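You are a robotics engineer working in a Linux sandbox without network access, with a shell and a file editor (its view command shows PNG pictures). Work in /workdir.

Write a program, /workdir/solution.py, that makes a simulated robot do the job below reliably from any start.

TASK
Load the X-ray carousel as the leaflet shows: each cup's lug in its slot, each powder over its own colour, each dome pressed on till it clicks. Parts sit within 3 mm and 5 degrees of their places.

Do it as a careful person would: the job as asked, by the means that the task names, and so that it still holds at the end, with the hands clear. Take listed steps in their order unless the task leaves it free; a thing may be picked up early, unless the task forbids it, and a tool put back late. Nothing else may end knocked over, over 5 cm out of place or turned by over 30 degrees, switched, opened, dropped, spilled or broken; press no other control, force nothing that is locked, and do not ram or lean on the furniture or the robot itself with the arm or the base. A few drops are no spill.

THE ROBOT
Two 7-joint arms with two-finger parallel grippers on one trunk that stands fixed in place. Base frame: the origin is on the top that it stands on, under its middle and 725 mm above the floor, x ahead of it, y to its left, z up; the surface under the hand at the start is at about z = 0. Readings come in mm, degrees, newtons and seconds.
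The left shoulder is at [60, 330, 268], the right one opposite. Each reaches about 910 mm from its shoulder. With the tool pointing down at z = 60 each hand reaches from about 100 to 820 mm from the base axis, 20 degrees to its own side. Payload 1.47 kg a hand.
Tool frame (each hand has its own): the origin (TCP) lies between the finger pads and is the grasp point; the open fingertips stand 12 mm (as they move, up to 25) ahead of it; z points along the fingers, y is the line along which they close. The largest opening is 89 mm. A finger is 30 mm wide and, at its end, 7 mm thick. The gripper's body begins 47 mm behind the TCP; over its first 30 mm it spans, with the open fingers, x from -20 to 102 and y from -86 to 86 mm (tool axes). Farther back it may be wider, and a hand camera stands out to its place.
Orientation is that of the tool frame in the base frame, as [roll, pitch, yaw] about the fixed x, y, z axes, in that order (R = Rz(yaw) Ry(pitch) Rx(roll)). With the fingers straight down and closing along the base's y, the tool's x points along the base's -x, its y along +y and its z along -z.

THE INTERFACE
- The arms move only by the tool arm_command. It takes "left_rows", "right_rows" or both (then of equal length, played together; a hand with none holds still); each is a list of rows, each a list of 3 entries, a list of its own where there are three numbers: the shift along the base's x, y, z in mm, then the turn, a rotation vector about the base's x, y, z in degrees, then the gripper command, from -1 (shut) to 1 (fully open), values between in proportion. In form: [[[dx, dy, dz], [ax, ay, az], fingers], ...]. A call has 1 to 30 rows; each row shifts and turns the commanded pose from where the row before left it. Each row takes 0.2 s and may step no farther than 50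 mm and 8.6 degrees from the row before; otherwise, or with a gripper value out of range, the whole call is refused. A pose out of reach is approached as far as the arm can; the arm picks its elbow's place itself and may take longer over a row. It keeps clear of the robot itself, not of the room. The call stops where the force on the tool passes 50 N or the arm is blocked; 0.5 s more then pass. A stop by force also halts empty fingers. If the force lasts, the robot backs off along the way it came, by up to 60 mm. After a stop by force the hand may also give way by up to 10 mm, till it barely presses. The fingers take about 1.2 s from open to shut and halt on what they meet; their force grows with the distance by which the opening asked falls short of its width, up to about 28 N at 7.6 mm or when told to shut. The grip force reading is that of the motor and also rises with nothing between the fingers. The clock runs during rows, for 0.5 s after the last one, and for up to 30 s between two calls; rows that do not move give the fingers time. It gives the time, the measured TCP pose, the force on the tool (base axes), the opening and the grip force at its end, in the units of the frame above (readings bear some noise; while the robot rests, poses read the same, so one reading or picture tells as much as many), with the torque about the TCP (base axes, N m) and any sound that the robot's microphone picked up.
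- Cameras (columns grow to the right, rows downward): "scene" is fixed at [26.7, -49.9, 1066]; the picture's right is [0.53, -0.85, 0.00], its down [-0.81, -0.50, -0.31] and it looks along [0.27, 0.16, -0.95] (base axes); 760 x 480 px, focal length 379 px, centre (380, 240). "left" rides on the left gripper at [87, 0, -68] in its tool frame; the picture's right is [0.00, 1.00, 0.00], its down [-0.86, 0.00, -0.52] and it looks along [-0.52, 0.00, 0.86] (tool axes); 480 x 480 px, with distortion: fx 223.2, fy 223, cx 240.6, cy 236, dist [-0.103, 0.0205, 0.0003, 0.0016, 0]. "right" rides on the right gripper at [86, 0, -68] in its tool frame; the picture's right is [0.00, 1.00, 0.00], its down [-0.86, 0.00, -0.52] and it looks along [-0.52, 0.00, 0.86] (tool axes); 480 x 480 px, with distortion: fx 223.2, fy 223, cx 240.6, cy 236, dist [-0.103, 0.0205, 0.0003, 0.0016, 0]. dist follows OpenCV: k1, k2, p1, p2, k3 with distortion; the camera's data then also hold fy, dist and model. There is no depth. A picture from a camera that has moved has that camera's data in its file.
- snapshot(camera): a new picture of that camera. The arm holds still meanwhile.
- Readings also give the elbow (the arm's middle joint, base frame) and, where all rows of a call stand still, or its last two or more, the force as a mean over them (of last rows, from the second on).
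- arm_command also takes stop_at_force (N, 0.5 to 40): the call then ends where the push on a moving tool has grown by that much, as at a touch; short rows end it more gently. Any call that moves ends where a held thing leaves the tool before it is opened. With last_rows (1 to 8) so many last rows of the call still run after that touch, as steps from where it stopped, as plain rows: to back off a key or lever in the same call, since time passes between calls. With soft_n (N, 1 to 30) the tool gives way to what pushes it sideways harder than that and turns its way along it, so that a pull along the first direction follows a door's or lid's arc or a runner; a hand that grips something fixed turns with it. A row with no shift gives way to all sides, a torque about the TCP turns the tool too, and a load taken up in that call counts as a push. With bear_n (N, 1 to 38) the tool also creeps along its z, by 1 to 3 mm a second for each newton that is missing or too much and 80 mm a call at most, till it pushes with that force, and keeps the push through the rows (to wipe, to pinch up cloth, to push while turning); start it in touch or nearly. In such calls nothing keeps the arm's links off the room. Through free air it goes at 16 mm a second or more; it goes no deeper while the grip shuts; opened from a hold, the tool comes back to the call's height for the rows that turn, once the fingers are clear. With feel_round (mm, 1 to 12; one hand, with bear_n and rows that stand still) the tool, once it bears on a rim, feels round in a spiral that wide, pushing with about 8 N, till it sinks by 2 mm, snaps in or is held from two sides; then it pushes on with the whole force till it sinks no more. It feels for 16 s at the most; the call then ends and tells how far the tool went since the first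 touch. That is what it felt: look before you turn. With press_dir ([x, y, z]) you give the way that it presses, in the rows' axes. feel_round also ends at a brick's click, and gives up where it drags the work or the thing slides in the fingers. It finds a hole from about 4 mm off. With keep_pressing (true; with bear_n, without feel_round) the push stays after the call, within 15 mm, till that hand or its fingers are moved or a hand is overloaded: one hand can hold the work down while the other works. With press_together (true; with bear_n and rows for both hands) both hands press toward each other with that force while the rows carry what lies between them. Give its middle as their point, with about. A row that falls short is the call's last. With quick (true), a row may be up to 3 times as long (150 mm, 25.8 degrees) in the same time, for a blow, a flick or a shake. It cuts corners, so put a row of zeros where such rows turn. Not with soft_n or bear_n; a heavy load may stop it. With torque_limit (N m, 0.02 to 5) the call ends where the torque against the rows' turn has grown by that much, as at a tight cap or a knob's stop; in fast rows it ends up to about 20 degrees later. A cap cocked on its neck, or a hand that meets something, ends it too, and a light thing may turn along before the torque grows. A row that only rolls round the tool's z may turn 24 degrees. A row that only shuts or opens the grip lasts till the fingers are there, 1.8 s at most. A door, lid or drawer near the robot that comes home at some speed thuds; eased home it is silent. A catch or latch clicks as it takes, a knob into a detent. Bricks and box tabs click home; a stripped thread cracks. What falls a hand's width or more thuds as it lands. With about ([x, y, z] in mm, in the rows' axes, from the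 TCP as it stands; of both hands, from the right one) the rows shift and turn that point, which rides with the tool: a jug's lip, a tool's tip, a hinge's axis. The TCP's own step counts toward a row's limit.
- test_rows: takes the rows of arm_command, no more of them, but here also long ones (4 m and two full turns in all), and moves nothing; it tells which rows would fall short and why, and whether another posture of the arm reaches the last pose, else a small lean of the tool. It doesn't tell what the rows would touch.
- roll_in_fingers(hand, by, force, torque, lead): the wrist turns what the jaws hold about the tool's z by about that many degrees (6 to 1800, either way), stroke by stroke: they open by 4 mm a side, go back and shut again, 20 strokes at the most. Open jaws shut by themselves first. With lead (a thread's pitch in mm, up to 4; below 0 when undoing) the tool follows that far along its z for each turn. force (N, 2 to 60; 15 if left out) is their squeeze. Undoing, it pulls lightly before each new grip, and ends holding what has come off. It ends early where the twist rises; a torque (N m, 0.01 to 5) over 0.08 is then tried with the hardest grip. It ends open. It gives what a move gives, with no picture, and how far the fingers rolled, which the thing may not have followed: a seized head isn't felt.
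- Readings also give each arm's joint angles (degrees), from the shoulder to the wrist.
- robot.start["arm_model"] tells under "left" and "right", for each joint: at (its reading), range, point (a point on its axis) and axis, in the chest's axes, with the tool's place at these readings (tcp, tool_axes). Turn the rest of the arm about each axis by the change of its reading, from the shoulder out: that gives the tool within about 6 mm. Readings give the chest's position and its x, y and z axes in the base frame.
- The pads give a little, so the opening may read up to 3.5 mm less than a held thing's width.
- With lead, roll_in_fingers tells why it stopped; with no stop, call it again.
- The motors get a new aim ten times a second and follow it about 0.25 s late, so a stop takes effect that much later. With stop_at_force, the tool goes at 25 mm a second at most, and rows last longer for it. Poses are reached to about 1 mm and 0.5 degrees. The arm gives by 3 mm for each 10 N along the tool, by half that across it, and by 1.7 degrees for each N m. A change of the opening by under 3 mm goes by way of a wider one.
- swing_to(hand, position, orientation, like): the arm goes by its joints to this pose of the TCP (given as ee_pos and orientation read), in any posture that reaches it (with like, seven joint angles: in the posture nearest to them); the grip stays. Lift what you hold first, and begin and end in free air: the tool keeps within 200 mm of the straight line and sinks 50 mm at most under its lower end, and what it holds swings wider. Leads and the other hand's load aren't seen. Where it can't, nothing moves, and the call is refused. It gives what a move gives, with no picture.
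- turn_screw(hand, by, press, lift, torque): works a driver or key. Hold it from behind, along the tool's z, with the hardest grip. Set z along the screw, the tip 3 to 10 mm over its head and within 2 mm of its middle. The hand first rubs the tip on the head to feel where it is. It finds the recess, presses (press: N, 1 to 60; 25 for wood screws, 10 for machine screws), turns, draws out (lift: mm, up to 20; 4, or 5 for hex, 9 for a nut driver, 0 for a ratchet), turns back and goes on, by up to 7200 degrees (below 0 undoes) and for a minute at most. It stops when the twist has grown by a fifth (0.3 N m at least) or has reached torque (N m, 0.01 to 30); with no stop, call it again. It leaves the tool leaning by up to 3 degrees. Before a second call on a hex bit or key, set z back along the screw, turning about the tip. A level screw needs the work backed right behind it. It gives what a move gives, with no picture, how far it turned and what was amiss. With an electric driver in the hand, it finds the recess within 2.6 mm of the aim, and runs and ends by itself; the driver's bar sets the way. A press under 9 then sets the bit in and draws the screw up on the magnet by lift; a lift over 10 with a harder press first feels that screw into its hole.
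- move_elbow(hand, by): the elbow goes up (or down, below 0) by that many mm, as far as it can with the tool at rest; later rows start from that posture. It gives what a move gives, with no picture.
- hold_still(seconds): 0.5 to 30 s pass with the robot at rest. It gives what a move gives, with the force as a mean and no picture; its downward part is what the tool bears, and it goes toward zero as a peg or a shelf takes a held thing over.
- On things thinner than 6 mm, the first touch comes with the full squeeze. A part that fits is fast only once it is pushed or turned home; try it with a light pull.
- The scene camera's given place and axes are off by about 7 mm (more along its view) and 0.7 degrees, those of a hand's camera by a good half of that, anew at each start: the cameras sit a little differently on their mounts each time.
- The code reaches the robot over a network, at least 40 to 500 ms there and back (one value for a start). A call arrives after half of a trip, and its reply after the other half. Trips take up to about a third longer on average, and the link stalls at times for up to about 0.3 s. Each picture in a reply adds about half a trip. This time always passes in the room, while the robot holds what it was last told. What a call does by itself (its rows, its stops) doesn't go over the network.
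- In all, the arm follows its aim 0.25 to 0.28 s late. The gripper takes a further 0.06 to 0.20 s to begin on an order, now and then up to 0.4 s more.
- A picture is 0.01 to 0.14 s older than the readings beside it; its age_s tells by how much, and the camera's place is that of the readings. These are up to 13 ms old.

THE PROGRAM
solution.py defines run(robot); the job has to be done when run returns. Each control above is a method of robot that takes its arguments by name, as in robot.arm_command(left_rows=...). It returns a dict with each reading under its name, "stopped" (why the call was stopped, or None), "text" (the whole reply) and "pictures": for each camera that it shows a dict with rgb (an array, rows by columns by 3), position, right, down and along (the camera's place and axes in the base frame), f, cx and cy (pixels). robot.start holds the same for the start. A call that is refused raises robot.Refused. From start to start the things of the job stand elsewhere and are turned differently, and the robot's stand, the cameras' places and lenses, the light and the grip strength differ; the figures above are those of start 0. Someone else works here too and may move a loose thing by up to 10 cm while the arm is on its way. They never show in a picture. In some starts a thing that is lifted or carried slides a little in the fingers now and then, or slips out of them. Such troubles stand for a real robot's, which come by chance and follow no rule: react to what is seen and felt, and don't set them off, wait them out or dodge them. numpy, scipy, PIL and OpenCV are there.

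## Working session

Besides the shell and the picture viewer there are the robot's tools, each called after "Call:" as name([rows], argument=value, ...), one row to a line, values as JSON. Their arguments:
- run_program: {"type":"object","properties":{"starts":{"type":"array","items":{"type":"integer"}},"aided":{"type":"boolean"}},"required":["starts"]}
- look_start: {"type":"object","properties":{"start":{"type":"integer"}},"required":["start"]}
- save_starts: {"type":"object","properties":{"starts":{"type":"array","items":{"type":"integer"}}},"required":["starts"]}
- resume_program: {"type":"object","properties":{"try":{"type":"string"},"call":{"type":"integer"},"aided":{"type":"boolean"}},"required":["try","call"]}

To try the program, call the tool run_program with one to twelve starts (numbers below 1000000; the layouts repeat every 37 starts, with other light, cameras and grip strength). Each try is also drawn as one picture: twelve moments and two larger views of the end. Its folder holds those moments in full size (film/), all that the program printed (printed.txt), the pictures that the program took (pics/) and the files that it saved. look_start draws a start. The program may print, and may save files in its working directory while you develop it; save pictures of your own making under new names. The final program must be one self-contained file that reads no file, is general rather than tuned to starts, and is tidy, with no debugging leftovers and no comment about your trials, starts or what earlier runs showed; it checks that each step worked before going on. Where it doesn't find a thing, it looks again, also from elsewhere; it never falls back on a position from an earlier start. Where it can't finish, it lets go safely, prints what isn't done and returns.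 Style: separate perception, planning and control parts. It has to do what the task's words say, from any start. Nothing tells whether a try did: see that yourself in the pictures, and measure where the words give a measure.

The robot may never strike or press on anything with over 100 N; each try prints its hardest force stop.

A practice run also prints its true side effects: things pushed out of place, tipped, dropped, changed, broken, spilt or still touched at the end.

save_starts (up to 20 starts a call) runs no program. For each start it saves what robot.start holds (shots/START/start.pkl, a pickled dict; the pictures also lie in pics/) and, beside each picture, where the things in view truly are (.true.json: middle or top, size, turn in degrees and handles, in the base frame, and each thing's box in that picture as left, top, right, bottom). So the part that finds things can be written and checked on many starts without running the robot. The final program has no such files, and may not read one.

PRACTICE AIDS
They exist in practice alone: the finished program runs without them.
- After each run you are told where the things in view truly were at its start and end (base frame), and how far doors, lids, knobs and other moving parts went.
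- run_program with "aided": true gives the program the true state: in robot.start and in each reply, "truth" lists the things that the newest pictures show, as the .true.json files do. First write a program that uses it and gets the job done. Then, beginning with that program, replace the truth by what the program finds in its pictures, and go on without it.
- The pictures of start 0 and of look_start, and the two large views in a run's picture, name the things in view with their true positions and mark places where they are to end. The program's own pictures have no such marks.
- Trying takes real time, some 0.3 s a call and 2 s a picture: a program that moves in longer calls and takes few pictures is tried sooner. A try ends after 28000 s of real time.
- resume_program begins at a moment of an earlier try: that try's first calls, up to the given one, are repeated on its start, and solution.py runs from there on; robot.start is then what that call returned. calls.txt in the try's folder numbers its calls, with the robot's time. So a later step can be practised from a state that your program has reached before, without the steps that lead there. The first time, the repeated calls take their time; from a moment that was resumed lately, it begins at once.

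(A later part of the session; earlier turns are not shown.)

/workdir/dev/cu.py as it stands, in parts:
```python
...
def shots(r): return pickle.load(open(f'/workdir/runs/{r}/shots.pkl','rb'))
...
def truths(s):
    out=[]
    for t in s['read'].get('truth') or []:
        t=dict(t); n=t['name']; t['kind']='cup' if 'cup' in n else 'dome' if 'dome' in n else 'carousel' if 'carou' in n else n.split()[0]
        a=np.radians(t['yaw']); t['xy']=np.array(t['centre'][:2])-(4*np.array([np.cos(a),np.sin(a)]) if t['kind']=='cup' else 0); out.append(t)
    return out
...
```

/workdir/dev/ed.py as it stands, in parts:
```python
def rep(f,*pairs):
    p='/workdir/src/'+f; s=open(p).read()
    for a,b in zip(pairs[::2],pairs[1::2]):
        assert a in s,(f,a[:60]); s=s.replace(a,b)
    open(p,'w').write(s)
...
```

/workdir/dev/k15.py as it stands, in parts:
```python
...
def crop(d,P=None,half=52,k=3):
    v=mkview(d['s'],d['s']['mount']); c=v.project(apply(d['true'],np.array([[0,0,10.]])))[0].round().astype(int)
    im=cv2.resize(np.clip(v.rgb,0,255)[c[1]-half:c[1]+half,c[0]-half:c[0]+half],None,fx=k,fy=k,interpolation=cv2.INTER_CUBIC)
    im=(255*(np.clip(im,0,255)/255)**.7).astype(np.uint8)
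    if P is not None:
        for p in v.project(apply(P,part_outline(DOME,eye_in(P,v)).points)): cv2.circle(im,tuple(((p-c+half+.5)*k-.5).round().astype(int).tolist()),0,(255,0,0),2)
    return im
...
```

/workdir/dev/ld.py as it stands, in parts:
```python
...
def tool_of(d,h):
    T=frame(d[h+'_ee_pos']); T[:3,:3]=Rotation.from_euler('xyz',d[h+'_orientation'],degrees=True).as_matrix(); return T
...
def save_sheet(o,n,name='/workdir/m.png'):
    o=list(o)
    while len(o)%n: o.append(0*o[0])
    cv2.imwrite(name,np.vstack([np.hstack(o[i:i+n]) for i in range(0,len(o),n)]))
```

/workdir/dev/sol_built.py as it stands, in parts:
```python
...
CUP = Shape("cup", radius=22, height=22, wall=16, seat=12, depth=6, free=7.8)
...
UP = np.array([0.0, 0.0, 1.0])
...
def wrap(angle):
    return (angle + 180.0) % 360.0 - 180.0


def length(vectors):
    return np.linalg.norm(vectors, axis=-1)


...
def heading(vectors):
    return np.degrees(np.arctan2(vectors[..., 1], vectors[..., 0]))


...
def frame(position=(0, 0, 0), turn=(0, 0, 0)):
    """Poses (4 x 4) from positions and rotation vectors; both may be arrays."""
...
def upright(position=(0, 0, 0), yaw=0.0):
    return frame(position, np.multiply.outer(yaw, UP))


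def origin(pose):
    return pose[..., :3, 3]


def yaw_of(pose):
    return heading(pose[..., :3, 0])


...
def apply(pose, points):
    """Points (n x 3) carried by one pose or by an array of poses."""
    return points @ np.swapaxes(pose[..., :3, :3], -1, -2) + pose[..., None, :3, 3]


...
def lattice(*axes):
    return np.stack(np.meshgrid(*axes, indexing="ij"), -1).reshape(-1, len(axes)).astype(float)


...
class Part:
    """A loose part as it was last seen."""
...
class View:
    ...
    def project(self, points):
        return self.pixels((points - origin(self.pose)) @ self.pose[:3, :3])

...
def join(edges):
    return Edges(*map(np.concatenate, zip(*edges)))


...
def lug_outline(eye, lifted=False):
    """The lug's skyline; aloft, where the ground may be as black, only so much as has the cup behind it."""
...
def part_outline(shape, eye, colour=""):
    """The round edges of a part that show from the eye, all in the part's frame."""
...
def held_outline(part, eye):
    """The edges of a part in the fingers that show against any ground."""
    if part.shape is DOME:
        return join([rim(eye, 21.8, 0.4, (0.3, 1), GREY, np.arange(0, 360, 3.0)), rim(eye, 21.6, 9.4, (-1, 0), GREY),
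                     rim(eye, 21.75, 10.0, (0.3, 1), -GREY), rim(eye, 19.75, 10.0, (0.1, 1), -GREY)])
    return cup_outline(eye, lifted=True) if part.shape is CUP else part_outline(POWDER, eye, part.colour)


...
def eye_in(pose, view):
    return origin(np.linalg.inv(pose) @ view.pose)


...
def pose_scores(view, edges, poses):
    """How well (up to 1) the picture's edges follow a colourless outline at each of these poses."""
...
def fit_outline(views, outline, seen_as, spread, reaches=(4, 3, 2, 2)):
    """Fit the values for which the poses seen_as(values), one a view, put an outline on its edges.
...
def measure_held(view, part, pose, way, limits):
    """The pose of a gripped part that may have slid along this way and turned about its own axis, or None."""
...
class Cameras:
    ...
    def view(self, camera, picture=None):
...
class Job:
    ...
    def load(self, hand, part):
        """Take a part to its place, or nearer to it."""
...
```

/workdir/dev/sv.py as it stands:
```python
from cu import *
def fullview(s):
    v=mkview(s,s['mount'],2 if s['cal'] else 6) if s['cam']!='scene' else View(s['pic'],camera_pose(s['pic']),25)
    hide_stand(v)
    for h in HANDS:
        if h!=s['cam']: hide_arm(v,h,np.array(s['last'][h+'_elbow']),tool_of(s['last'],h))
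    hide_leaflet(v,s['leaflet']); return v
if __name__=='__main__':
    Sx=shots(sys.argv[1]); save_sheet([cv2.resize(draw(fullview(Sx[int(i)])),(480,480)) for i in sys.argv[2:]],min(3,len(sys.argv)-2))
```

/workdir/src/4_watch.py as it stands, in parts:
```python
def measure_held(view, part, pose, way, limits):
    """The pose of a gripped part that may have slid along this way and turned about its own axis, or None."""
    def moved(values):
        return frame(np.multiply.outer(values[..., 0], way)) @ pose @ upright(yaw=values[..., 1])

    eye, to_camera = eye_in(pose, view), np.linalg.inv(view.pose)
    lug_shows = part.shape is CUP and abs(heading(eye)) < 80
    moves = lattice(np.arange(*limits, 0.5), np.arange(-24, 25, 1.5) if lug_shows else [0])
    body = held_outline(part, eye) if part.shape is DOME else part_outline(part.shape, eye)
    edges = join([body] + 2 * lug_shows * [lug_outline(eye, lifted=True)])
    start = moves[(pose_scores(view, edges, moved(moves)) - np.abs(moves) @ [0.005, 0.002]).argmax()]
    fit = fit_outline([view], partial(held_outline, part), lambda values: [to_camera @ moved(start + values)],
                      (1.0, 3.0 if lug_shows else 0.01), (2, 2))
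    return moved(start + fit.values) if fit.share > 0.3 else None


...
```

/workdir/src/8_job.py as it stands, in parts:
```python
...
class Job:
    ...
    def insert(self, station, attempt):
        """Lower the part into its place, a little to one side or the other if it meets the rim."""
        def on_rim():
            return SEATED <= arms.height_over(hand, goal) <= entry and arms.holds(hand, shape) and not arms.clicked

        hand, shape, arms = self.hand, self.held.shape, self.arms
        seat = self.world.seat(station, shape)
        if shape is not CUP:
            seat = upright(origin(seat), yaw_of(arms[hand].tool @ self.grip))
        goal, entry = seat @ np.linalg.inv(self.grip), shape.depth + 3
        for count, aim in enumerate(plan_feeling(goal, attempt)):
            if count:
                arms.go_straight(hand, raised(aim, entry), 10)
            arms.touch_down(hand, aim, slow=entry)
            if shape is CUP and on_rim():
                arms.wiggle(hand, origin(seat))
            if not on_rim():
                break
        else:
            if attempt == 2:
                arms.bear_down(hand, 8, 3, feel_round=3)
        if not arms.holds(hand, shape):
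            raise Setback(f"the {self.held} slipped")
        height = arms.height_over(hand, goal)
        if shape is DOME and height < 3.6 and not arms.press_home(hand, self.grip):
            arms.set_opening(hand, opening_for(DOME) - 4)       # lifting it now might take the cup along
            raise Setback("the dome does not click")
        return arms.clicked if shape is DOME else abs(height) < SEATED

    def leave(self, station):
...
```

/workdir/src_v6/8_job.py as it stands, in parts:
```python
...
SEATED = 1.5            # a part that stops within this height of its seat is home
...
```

```bash
cd /workdir; cat dev/cu.py | head -30; grep -n "def pose_scores" -A25 src/2_view.py; grep -n "def fit_outline" -A50 src/2_view.py; grep -n "def cup_outline" -A16 src/2_view.py
```

```text
from ld import *
def shots(r): return pickle.load(open(f'/workdir/runs/{r}/shots.pkl','rb'))
def mount0(s): return np.linalg.inv(tool_of(s['last'],s['cam']))@camera_pose(s['pic'])
def mkview(s,M,margin=2):
    T=tool_of(s['last'],s['cam']); v=View(s['pic'],T@M); hide_gripper(v,T,s['last'][s['cam']+'_finger_gap'],margin); v.tool=T; return v
def truths(s):
    out=[]
    for t in s['read'].get('truth') or []:
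        t=dict(t); n=t['name']; t['kind']='cup' if 'cup' in n else 'dome' if 'dome' in n else 'carousel' if 'carou' in n else n.split()[0]
        a=np.radians(t['yaw']); t['xy']=np.array(t['centre'][:2])-(4*np.array([np.cos(a),np.sin(a)]) if t['kind']=='cup' else 0); out.append(t)
    return out
def calib(S,idx):
    M=mount0(S[idx[0]]); vs=[mkview(S[i],M,6) for i in idx]; w=World(); c=find_carousel(vs[0],w); r=calibrate_camera(vs,c,w); return M@r[0],r[1],r[0]
299:def pose_scores(view, edges, poses):
300-    """How well (up to 1) the picture's edges follow a colourless outline at each of these poses."""
301-    def scores(some):
302-        pixels, normals = trace(view, edges, np.linalg.inv(view.pose) @ some)
303-        slope = read(edge_field, pixels)
304-        across = (slope * normals).sum(-1) * edges.channel.sum(1)
305-        astray = length(slope) ** 2 - across ** 2
306-        return (across * np.where(edges.signed, np.abs(across), across) - astray).mean(-1)
307-
308-    edge_field = view.edge_field(faint=0.04, unshade=0.7)
309-    return np.concatenate([scores(poses[first:first + 2000]) for first in range(0, len(poses), 2000)])
310-
311-
312-def best_pose(view, edges, poses):
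313-    return poses[pose_scores(view, edges, poses).argmax()]
314-
315-
316-def match_edges(view, edges, seen_as, reach):
317-    """Search across each edge point for the picture's edge; gives points, pixels and normals."""
318-    pixels, normals = trace(view, edges, seen_as)
319-    steps = np.arange(-reach - 2, reach + 2.01, 0.25)
320-    lines = pixels[:, None] + normals[:, None] * steps[:, None]
321-    signal = (read(view.rgb, lines) * edges.channel[:, None]).sum(-1)
322-    slope = 4 * gaussian_filter1d(signal, 2.5, axis=1, order=1)[:, 7:-7]
323-    slope, steps = np.where(edges.signed[:, None], slope, np.abs(slope)), steps[8:-8]
324-    before, here, after = slope[:, :-2], slope[:, 1:-1], slope[:, 2:]
340:def fit_outline(views, outline, seen_as, spread, reaches=(4, 3, 2, 2)):
341-    """Fit the values for which the poses seen_as(values), one a view, put an outline on its edges.
342-
343-    The values start at zero, and spread tells how far from zero each may well be.
344-    """
345-    def errors(values):
346-        return [((view.pixels(apply(pose, points)) - pixels) * normals).sum(1)
347-                for view, pose, (points, pixels, normals, _) in zip(views, seen_as(values), matches)]
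348-
349-    values, prior = np.zeros(len(spread)), np.diag(np.asarray(spread, float) ** -2)
350-    for reach in reaches:
351-        matches = [match_edges(view, outline(origin(np.linalg.inv(pose))), pose, reach)
352-                   for view, pose in zip(views, seen_as(values))]
353-        error = np.concatenate(errors(values))
354-        slopes = np.array([np.concatenate(errors(values + 0.01 * axis)) - error
355-                           for axis in np.eye(len(values))]) / 0.01
356-        step = np.zeros(len(values))
357-        for width in reach * np.array([1, 0.5, 0.25, 0.25]):
358-            weighted = slopes / (1 + ((error + step @ slopes) / width) ** 2)
359-            step = -np.linalg.solve(weighted @ slopes.T + prior, weighted @ error + prior @ values)
360-        values = values + step
361-    counts = np.array([(np.abs(error) < 0.9).sum() for error in errors(values)])
362-    return Fit(values, (counts / np.maximum([match[3] for match in matches], 1)).min(), counts.min())
363-
364-
365-def fit_pose(view, outline, pose, spread, reaches=(4, 3, 2, 2)):
366-    """Refine a pose; spread is given for shifts along and turns about its own axes, 0 for none."""
367-    free = np.flatnonzero(spread)
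368-
369-    def moved(values):
370-        return pose @ frame(*(values @ np.eye(6)[free]).reshape(2, 3))
371-
372-    to_camera = np.linalg.inv(view.pose)
373-    fit = fit_outline([view], outline, lambda values: [to_camera @ moved(values)],
374-                      np.take(spread, free), reaches)
375-    return moved(fit.values), fit
376-
377-
241:def cup_outline(eye, lifted=False):
242-    """The edges of a cup that do not move with the light: its lug, its flanks and, aloft, its skyline."""
243-    edges = [lug_outline(eye, lifted), rim(eye, 22.0, 16.0, (-0.35, 0.35)), rim(eye, 16.0, 21.6, (-0.35, 0.35), GREY)]
244-    return join(edges + lifted * [rim(eye, 22.0, 0.3, (0.15, 1)), rim(eye, 17.5, 20.8, (-1, -0.35))])
245-
246-
247-def part_outline(shape, eye, colour=""):
248-    """The round edges of a part that show from the eye, all in the part's frame."""
249-    if shape is CUP:
250-        edges = [rim(eye, 22.0, 0.3, (0.15, 1)), rim(eye, 22.0, 16.0, (-0.35, 1)),
251-                 rim(eye, 17.8, 20.5, (0.35, 1), -GREY), rim(eye, 16.0, 21.0, (-1, 0.35), GREY),
252-                 rim(eye, 14.6, 17.0, (-1, 0), -GREY)]
253-    elif shape is POWDER:
254-        gain, loss = (CHROMA[colour], -CHROMA[colour]) if colour else (None, None)
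255-        edges = [rim(eye, 12.85, 13.4, channel=loss), rim(eye, 15.0, 11.4, (0.2, 1), gain),
256-                 rim(eye, 15.0, 5.4, (0.2, 1), loss), rim(eye, 14.6, 12.2, (-1, 0))]
257-    else:
```

```bash
cd /workdir/dev; cat > sp2.py <<'E'
from sv import *
o=[]
for r,i in (('043_start409',22),('043_start409',23),('043_start410',17),('032_start299',17)):
    Sx=shots(r); s=Sx[i]; g=s['grip'] if 'pick' not in s['tag'] else Sx[i+1]['grip']
    v=fullview(s); P=v.tool@g; part=Part(CUP,P,'')
    Q=measure_held(v,part,P,UP,(-9,9)); e=eye_in(P,v); print(r,i,heading(e),e,wrap(yaw_of(Q)-yaw_of(P)),origin(Q)-origin(P),len(lug_outline(e,True).points))
    c=v.project(apply(P,np.array([[10,0,10.]])))[0]
    o+=[crop(v,c,70,400,(),f'{r} {i}'),crop(v,c,70,400,[(apply(P,held_outline(part,e).points),(0,255,0)),(apply(Q,held_outline(part,e).points),(0,0,255))])]
save_sheet(o,4)
E
python3 sp2.py
```

```text
043_start409 22 -29.083339494156924 [ 53.44 -29.72 122.83] 0.02950067848249205 [ 0.    0.   -0.23] 12
043_start409 23 -29.083339494156885 [ 53.44 -29.72 122.83] 25.342967508720704 [ 0.   0.  -3.4] 12
043_start410 17 -31.24801492062521 [ 45.15 -27.4  136.26] 25.62440816885737 [ 0.    0.   -0.03] 12
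032_start299 17 -28.05537289046788 [ 45.42 -24.21 140.89] 23.62457421567842 [ 0.    0.   -0.08] 12
```

View /workdir/m.png

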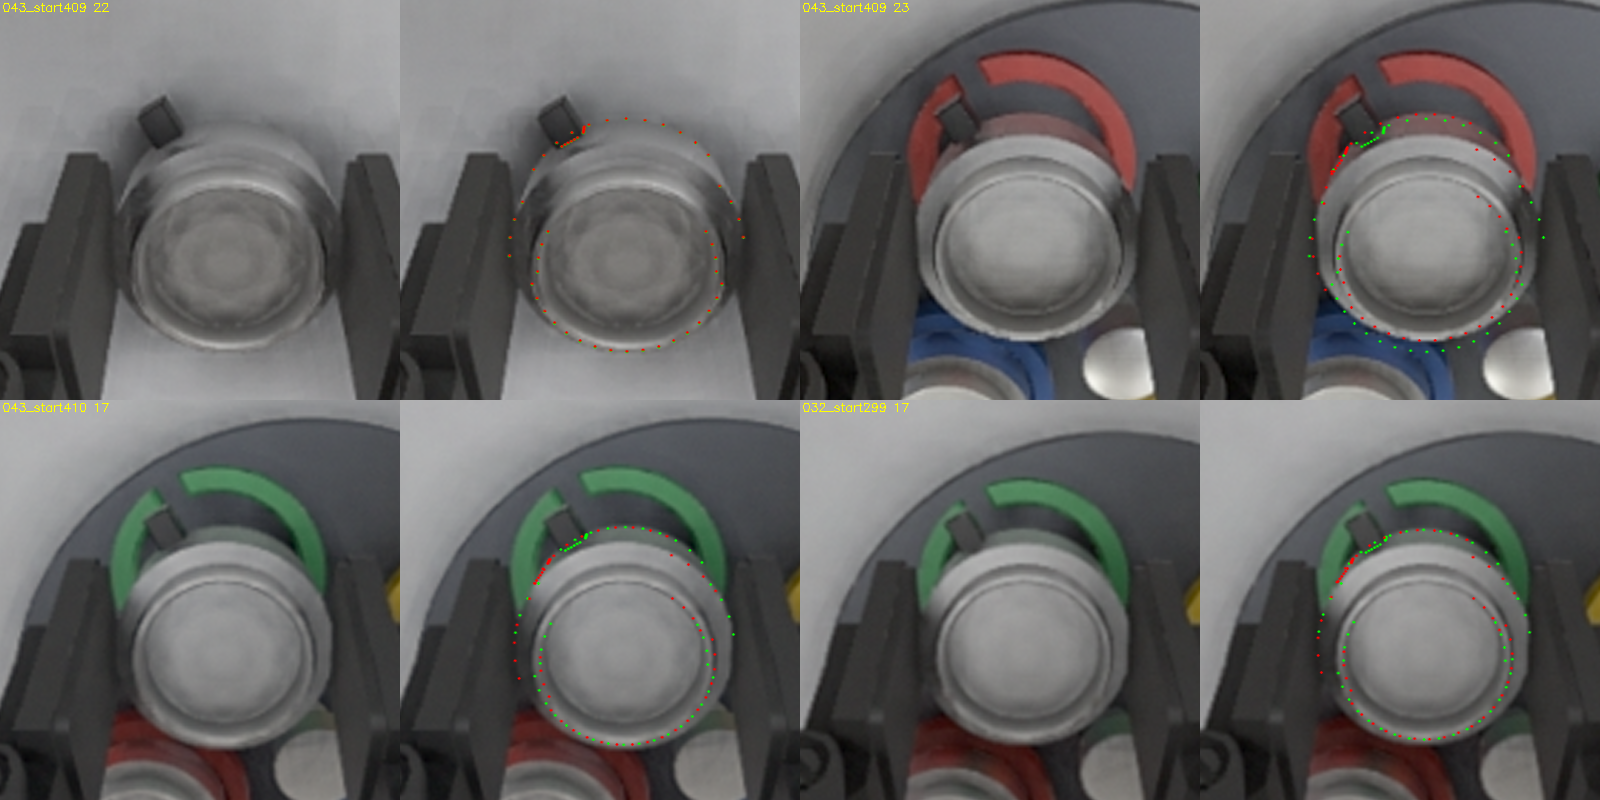

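```bash
cd /workdir/dev; nproc; grep -n "^def edge" -A12 ../src/2_view.py; cat > sp3.py <<'E'
from sv import *
import os
out=[]
for f in sorted(glob.glob('/workdir/runs/0[2-9]*/shots.pkl')):
    r=f.split('/')[-2]
    try: Sx=shots(r)
    except Exception: continue
    for i,s in enumerate(Sx):
        if s.get('held') and s['held'][0]=='cup' and s['cam']!='scene' and s['read'].get('truth') and s['tag'] and s['tag'][-1] in('sight_carousel','rest') and s.get('leaflet') is not None:
            P=tool_of(s['last'],s['cam'])@s['grip']; ts=[t for t in truths(s) if t['kind']=='cup']
            if not ts: continue
            t=min(ts,key=lambda t:length(np.array(t['centre'])-origin(P)-[0,0,11]))
            if length(np.array(t['centre'])-origin(P)-[0,0,11])<16: s['name']=f'{r} {i}'; s['t']=t; out.append(s)
pickle.dump(out,open('heldcups.pkl','wb')); print(len(out))
E
time python3 sp3.py
```

```text
2
184:def edge(points, tangents, outward, channel=None):
185-    """An edge from its points; without a channel it may be light to dark or dark to light."""
186-    columns = np.broadcast_arrays(points, tangents, outward, GREY if channel is None else channel)
187-    return Edges(*columns, np.full(len(points), channel is not None))
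188-
189-
190-def join(edges):
191-    return Edges(*map(np.concatenate, zip(*edges)))
192-
193-
194-def rim(eye, radius, z, facing=(-1, 1), channel=None, angles=None, centre=np.zeros(3)):
195-    """The stretch of a level circle whose outer side faces the eye, in plan, by a cosine in this range."""
196-    outward = direction(np.arange(0, 360, 10.0) if angles is None else angles)
487
real	0m7.103s
user	0m1.511s
sys	0m2.346s
```

```bash
cd /workdir/dev; cat > sp4.py <<'E'
from sv import *
D=pickle.load(open('heldcups.pkl','rb'))
def mh(view, part, pose, way, limits, rng, pen, full):
    def moved(values):
        return frame(np.multiply.outer(values[..., 0], way)) @ pose @ upright(yaw=values[..., 1])
    eye, to_camera = eye_in(pose, view), np.linalg.inv(view.pose)
    lug_shows = part.shape is CUP and abs(heading(eye)) < 80
    moves = lattice(np.arange(*limits, 0.5), np.arange(-rng, rng+1, 1.5) if lug_shows else [0])
    body = part_outline(part.shape, eye)
    edges = join([body] + lug_shows * [lug_outline(eye, lifted=l) for l in full])
    start = moves[(pose_scores(view, edges, moved(moves)) - np.abs(moves) @ [0.005, pen]).argmax()]
    fit = fit_outline([view], partial(held_outline, part), lambda values: [to_camera @ moved(start + values)], (1.0, 3.0 if lug_shows else 0.01), (2, 2))
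    return moved(start + fit.values) if fit.share > 0.3 else None
V=[(24,.002,(1,1)),(24,.002,(1,0)),(24,.004,(1,0)),(15,.002,(1,0)),(15,.002,(1,1)),(24,.002,(0,))]
R={(v,o):[] for v in V for o in (0,8)}
for k,s in enumerate(D):
    v=fullview(s); P=v.tool@s['grip']; t=s['t']
    if abs(heading(eye_in(P,v)))>72 or abs(wrap(t['yaw']-yaw_of(P)))>12 or t['tilt']>4: continue
    for var in V:
      for o in (0,8):
        Q=mh(v,Part(CUP,P,''),P@upright(yaw=o*(-1)**k),UP,(-9,9),*var)
        R[var,o].append((99,9,s['name']) if Q is None else (wrap(yaw_of(Q)-t['yaw']),origin(Q)[2]-t['foot_top_z'][0],s['name']))
for k,r in R.items():
    e=np.abs([x[0] for x in r]); print(k,len(r),np.percentile(e,[50,90,99]),[(x[2],round(x[0])) for x in r if abs(x[0])>4][:8])
E
time python3 sp4.py
```

```text
Traceback (most recent call last):
  File "/workdir/dev/sp4.py", line 21, in <module>
    Q=mh(v,Part(CUP,P,''),P@upright(yaw=o*(-1)**k),UP,(-9,9),*var)
  File "/workdir/dev/sp4.py", line 10, in mh
    edges = join([body] + lug_shows * [lug_outline(eye, lifted=l) for l in full])
                          ~~~~~~~~~~^~~~~~~~~~~~~~~~~~~~~~~~~~~~~~~~~~~~~~~~~~~~
TypeError: can't multiply sequence by non-int of type 'numpy.bool'

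real	0m0.554s
user	0m0.574s
sys	0m0.166s
```

```bash
cd /workdir/dev; sed -i 's/+ lug_shows \* \[lug/+ int(lug_shows) * [lug/' sp4.py; time python3 sp4.py
```

```text
((24, 0.002, (1, 1)), 0) 449 [0.66 1.93 3.04] [('032_start299 17', 24), ('042_start393 25', 6), ('043_start409 23', 23), ('043_start410 17', 27)]
((24, 0.002, (1, 1)), 8) 449 [ 0.65  1.96 14.01] [('025_start261 16', 29), ('025_start279 24', -19), ('032_start299 17', 24), ('042_start393 22', -7), ('042_start393 25', 8), ('043_start407 28', 4), ('043_start409 23', 24), ('043_start410 17', 29)]
((24, 0.002, (1, 0)), 0) 449 [0.65 1.81 2.53] []
((24, 0.002, (1, 0)), 8) 449 [0.65 1.94 4.62] [('022_start211 31', 25), ('025_start261 16', 29), ('042_start393 22', -5), ('043_start409 23', 24), ('043_start410 17', 29)]
((24, 0.004, (1, 0)), 0) 449 [0.65 1.81 2.53] []
((24, 0.004, (1, 0)), 8) 449 [0.63 1.92 3.54] [('022_start211 31', 25), ('042_start393 22', -5), ('042_start393 25', 12), ('043_start407 28', 4)]
((15, 0.002, (1, 0)), 0) 449 [0.65 1.81 2.53] []
((15, 0.002, (1, 0)), 8) 449 [0.63 1.88 3.02] [('022_start211 31', 25), ('042_start393 22', -5)]
((15, 0.002, (1, 1)), 0) 449 [0.66 1.91 2.58] [('042_start393 25', 6)]
((15, 0.002, (1, 1)), 8) 449 [ 0.65  1.96 14.01] [('025_start261 16', 26), ('025_start279 24', -19), ('032_start299 17', 24), ('042_start393 22', -7), ('042_start393 25', 8), ('043_start407 28', 4), ('043_start409 23', 22), ('043_start410 17', 26)]
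((24, 0.002, (0,)), 0) 449 [ 0.66  1.95 11.98] [('020_start152 45', 13), ('020_start162 23', 12), ('024_start223 24', 12), ('024_start252 25', -11), ('028_start287 5', -6), ('032_start304 24', 11), ('035_start322 25', 12), ('039_start400 9', 12)]
((24, 0.002, (0,)), 8) 449 [ 0.71  2.33 12.72] [('020_start152 45', 13), ('020_start155 16', 8), ('020_start171 14', 14), ('022_start206 5', 13), ('022_start206 9', -10), ('022_start211 31', 25), ('022_start211 32', -8), ('024_start224 23', 9)]
real	4m9.940s
user	3m52.689s
sys	0m13.282s
```

```bash
cd /workdir; cp -r src src_v8; cat dev/ed.py; cat > dev/x.py <<'E'
from ed import *
rep('4_watch.py',
"""    lug_shows = part.shape is CUP and abs(heading(eye)) < 80
    moves = lattice(np.arange(*limits, 0.5), np.arange(-24, 25, 1.5) if lug_shows else [0])
""","""    lug_shows = part.shape is CUP and abs(heading(eye)) < 80
    moves = lattice(np.arange(*limits, 0.5), np.arange(-15, 16, 1.5) if lug_shows else [0])
""",
"""    edges = join([body] + 2 * lug_shows * [lug_outline(eye, lifted=True)])
""","""    edges = join([body, lug_outline(eye), lug_outline(eye, lifted=True)]) if lug_shows else body
""")
rep('8_job.py',"else abs(height) < SEATED\n","else -SEATED - 1 < height < SEATED\n")
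E
cd dev; python3 x.py; cd ..; dev/mk.sh; for f in runs/04[23]*/printed.txt; do cat $f; done | sed 's/left\|right/X/; s/red\|blue\|green\|yellow/C/' | sort | uniq -c | sort -rn
```

```text
def rep(f,*pairs):
    p='/workdir/src/'+f; s=open(p).read()
    for a,b in zip(pairs[::2],pairs[1::2]):
        assert a in s,(f,a[:60]); s=s.replace(a,b)
    open(p,'w').write(s)
def cut(f,start,end,new):
    p='/workdir/src/'+f; s=open(p).read(); i=s.index(start); j=s.index(end,i+1) if end else len(s)
    open(p,'w').write(s[:i]+new+s[j:])
2263 solution.py
long lines: []
     24 The carousel is loaded.
     10 Setback: a cup is not where it was seen.
      8 Setback: stopped in row 5 (X hand): the held thing left the tool.
      4 Setback: the X hand did not get hold of the cup.
      2 Setback: the dome no longer sits well in the fingers.
      2 Setback: the cup does not go into its place.
      2 Setback: the X hand did not get hold of the dome.
      2 Setback: stopped in row 9 (X hand): the held thing left the tool.
      2 Setback: a C powder is not where it was seen.
      1 Setback: the views of the carousel do not agree.
      1 Setback: stopped in row 7 (X hand): the force on the tool changed by as much as was asked.
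      1 Setback: stopped in row 14 (X hand): the held thing left the tool.
```

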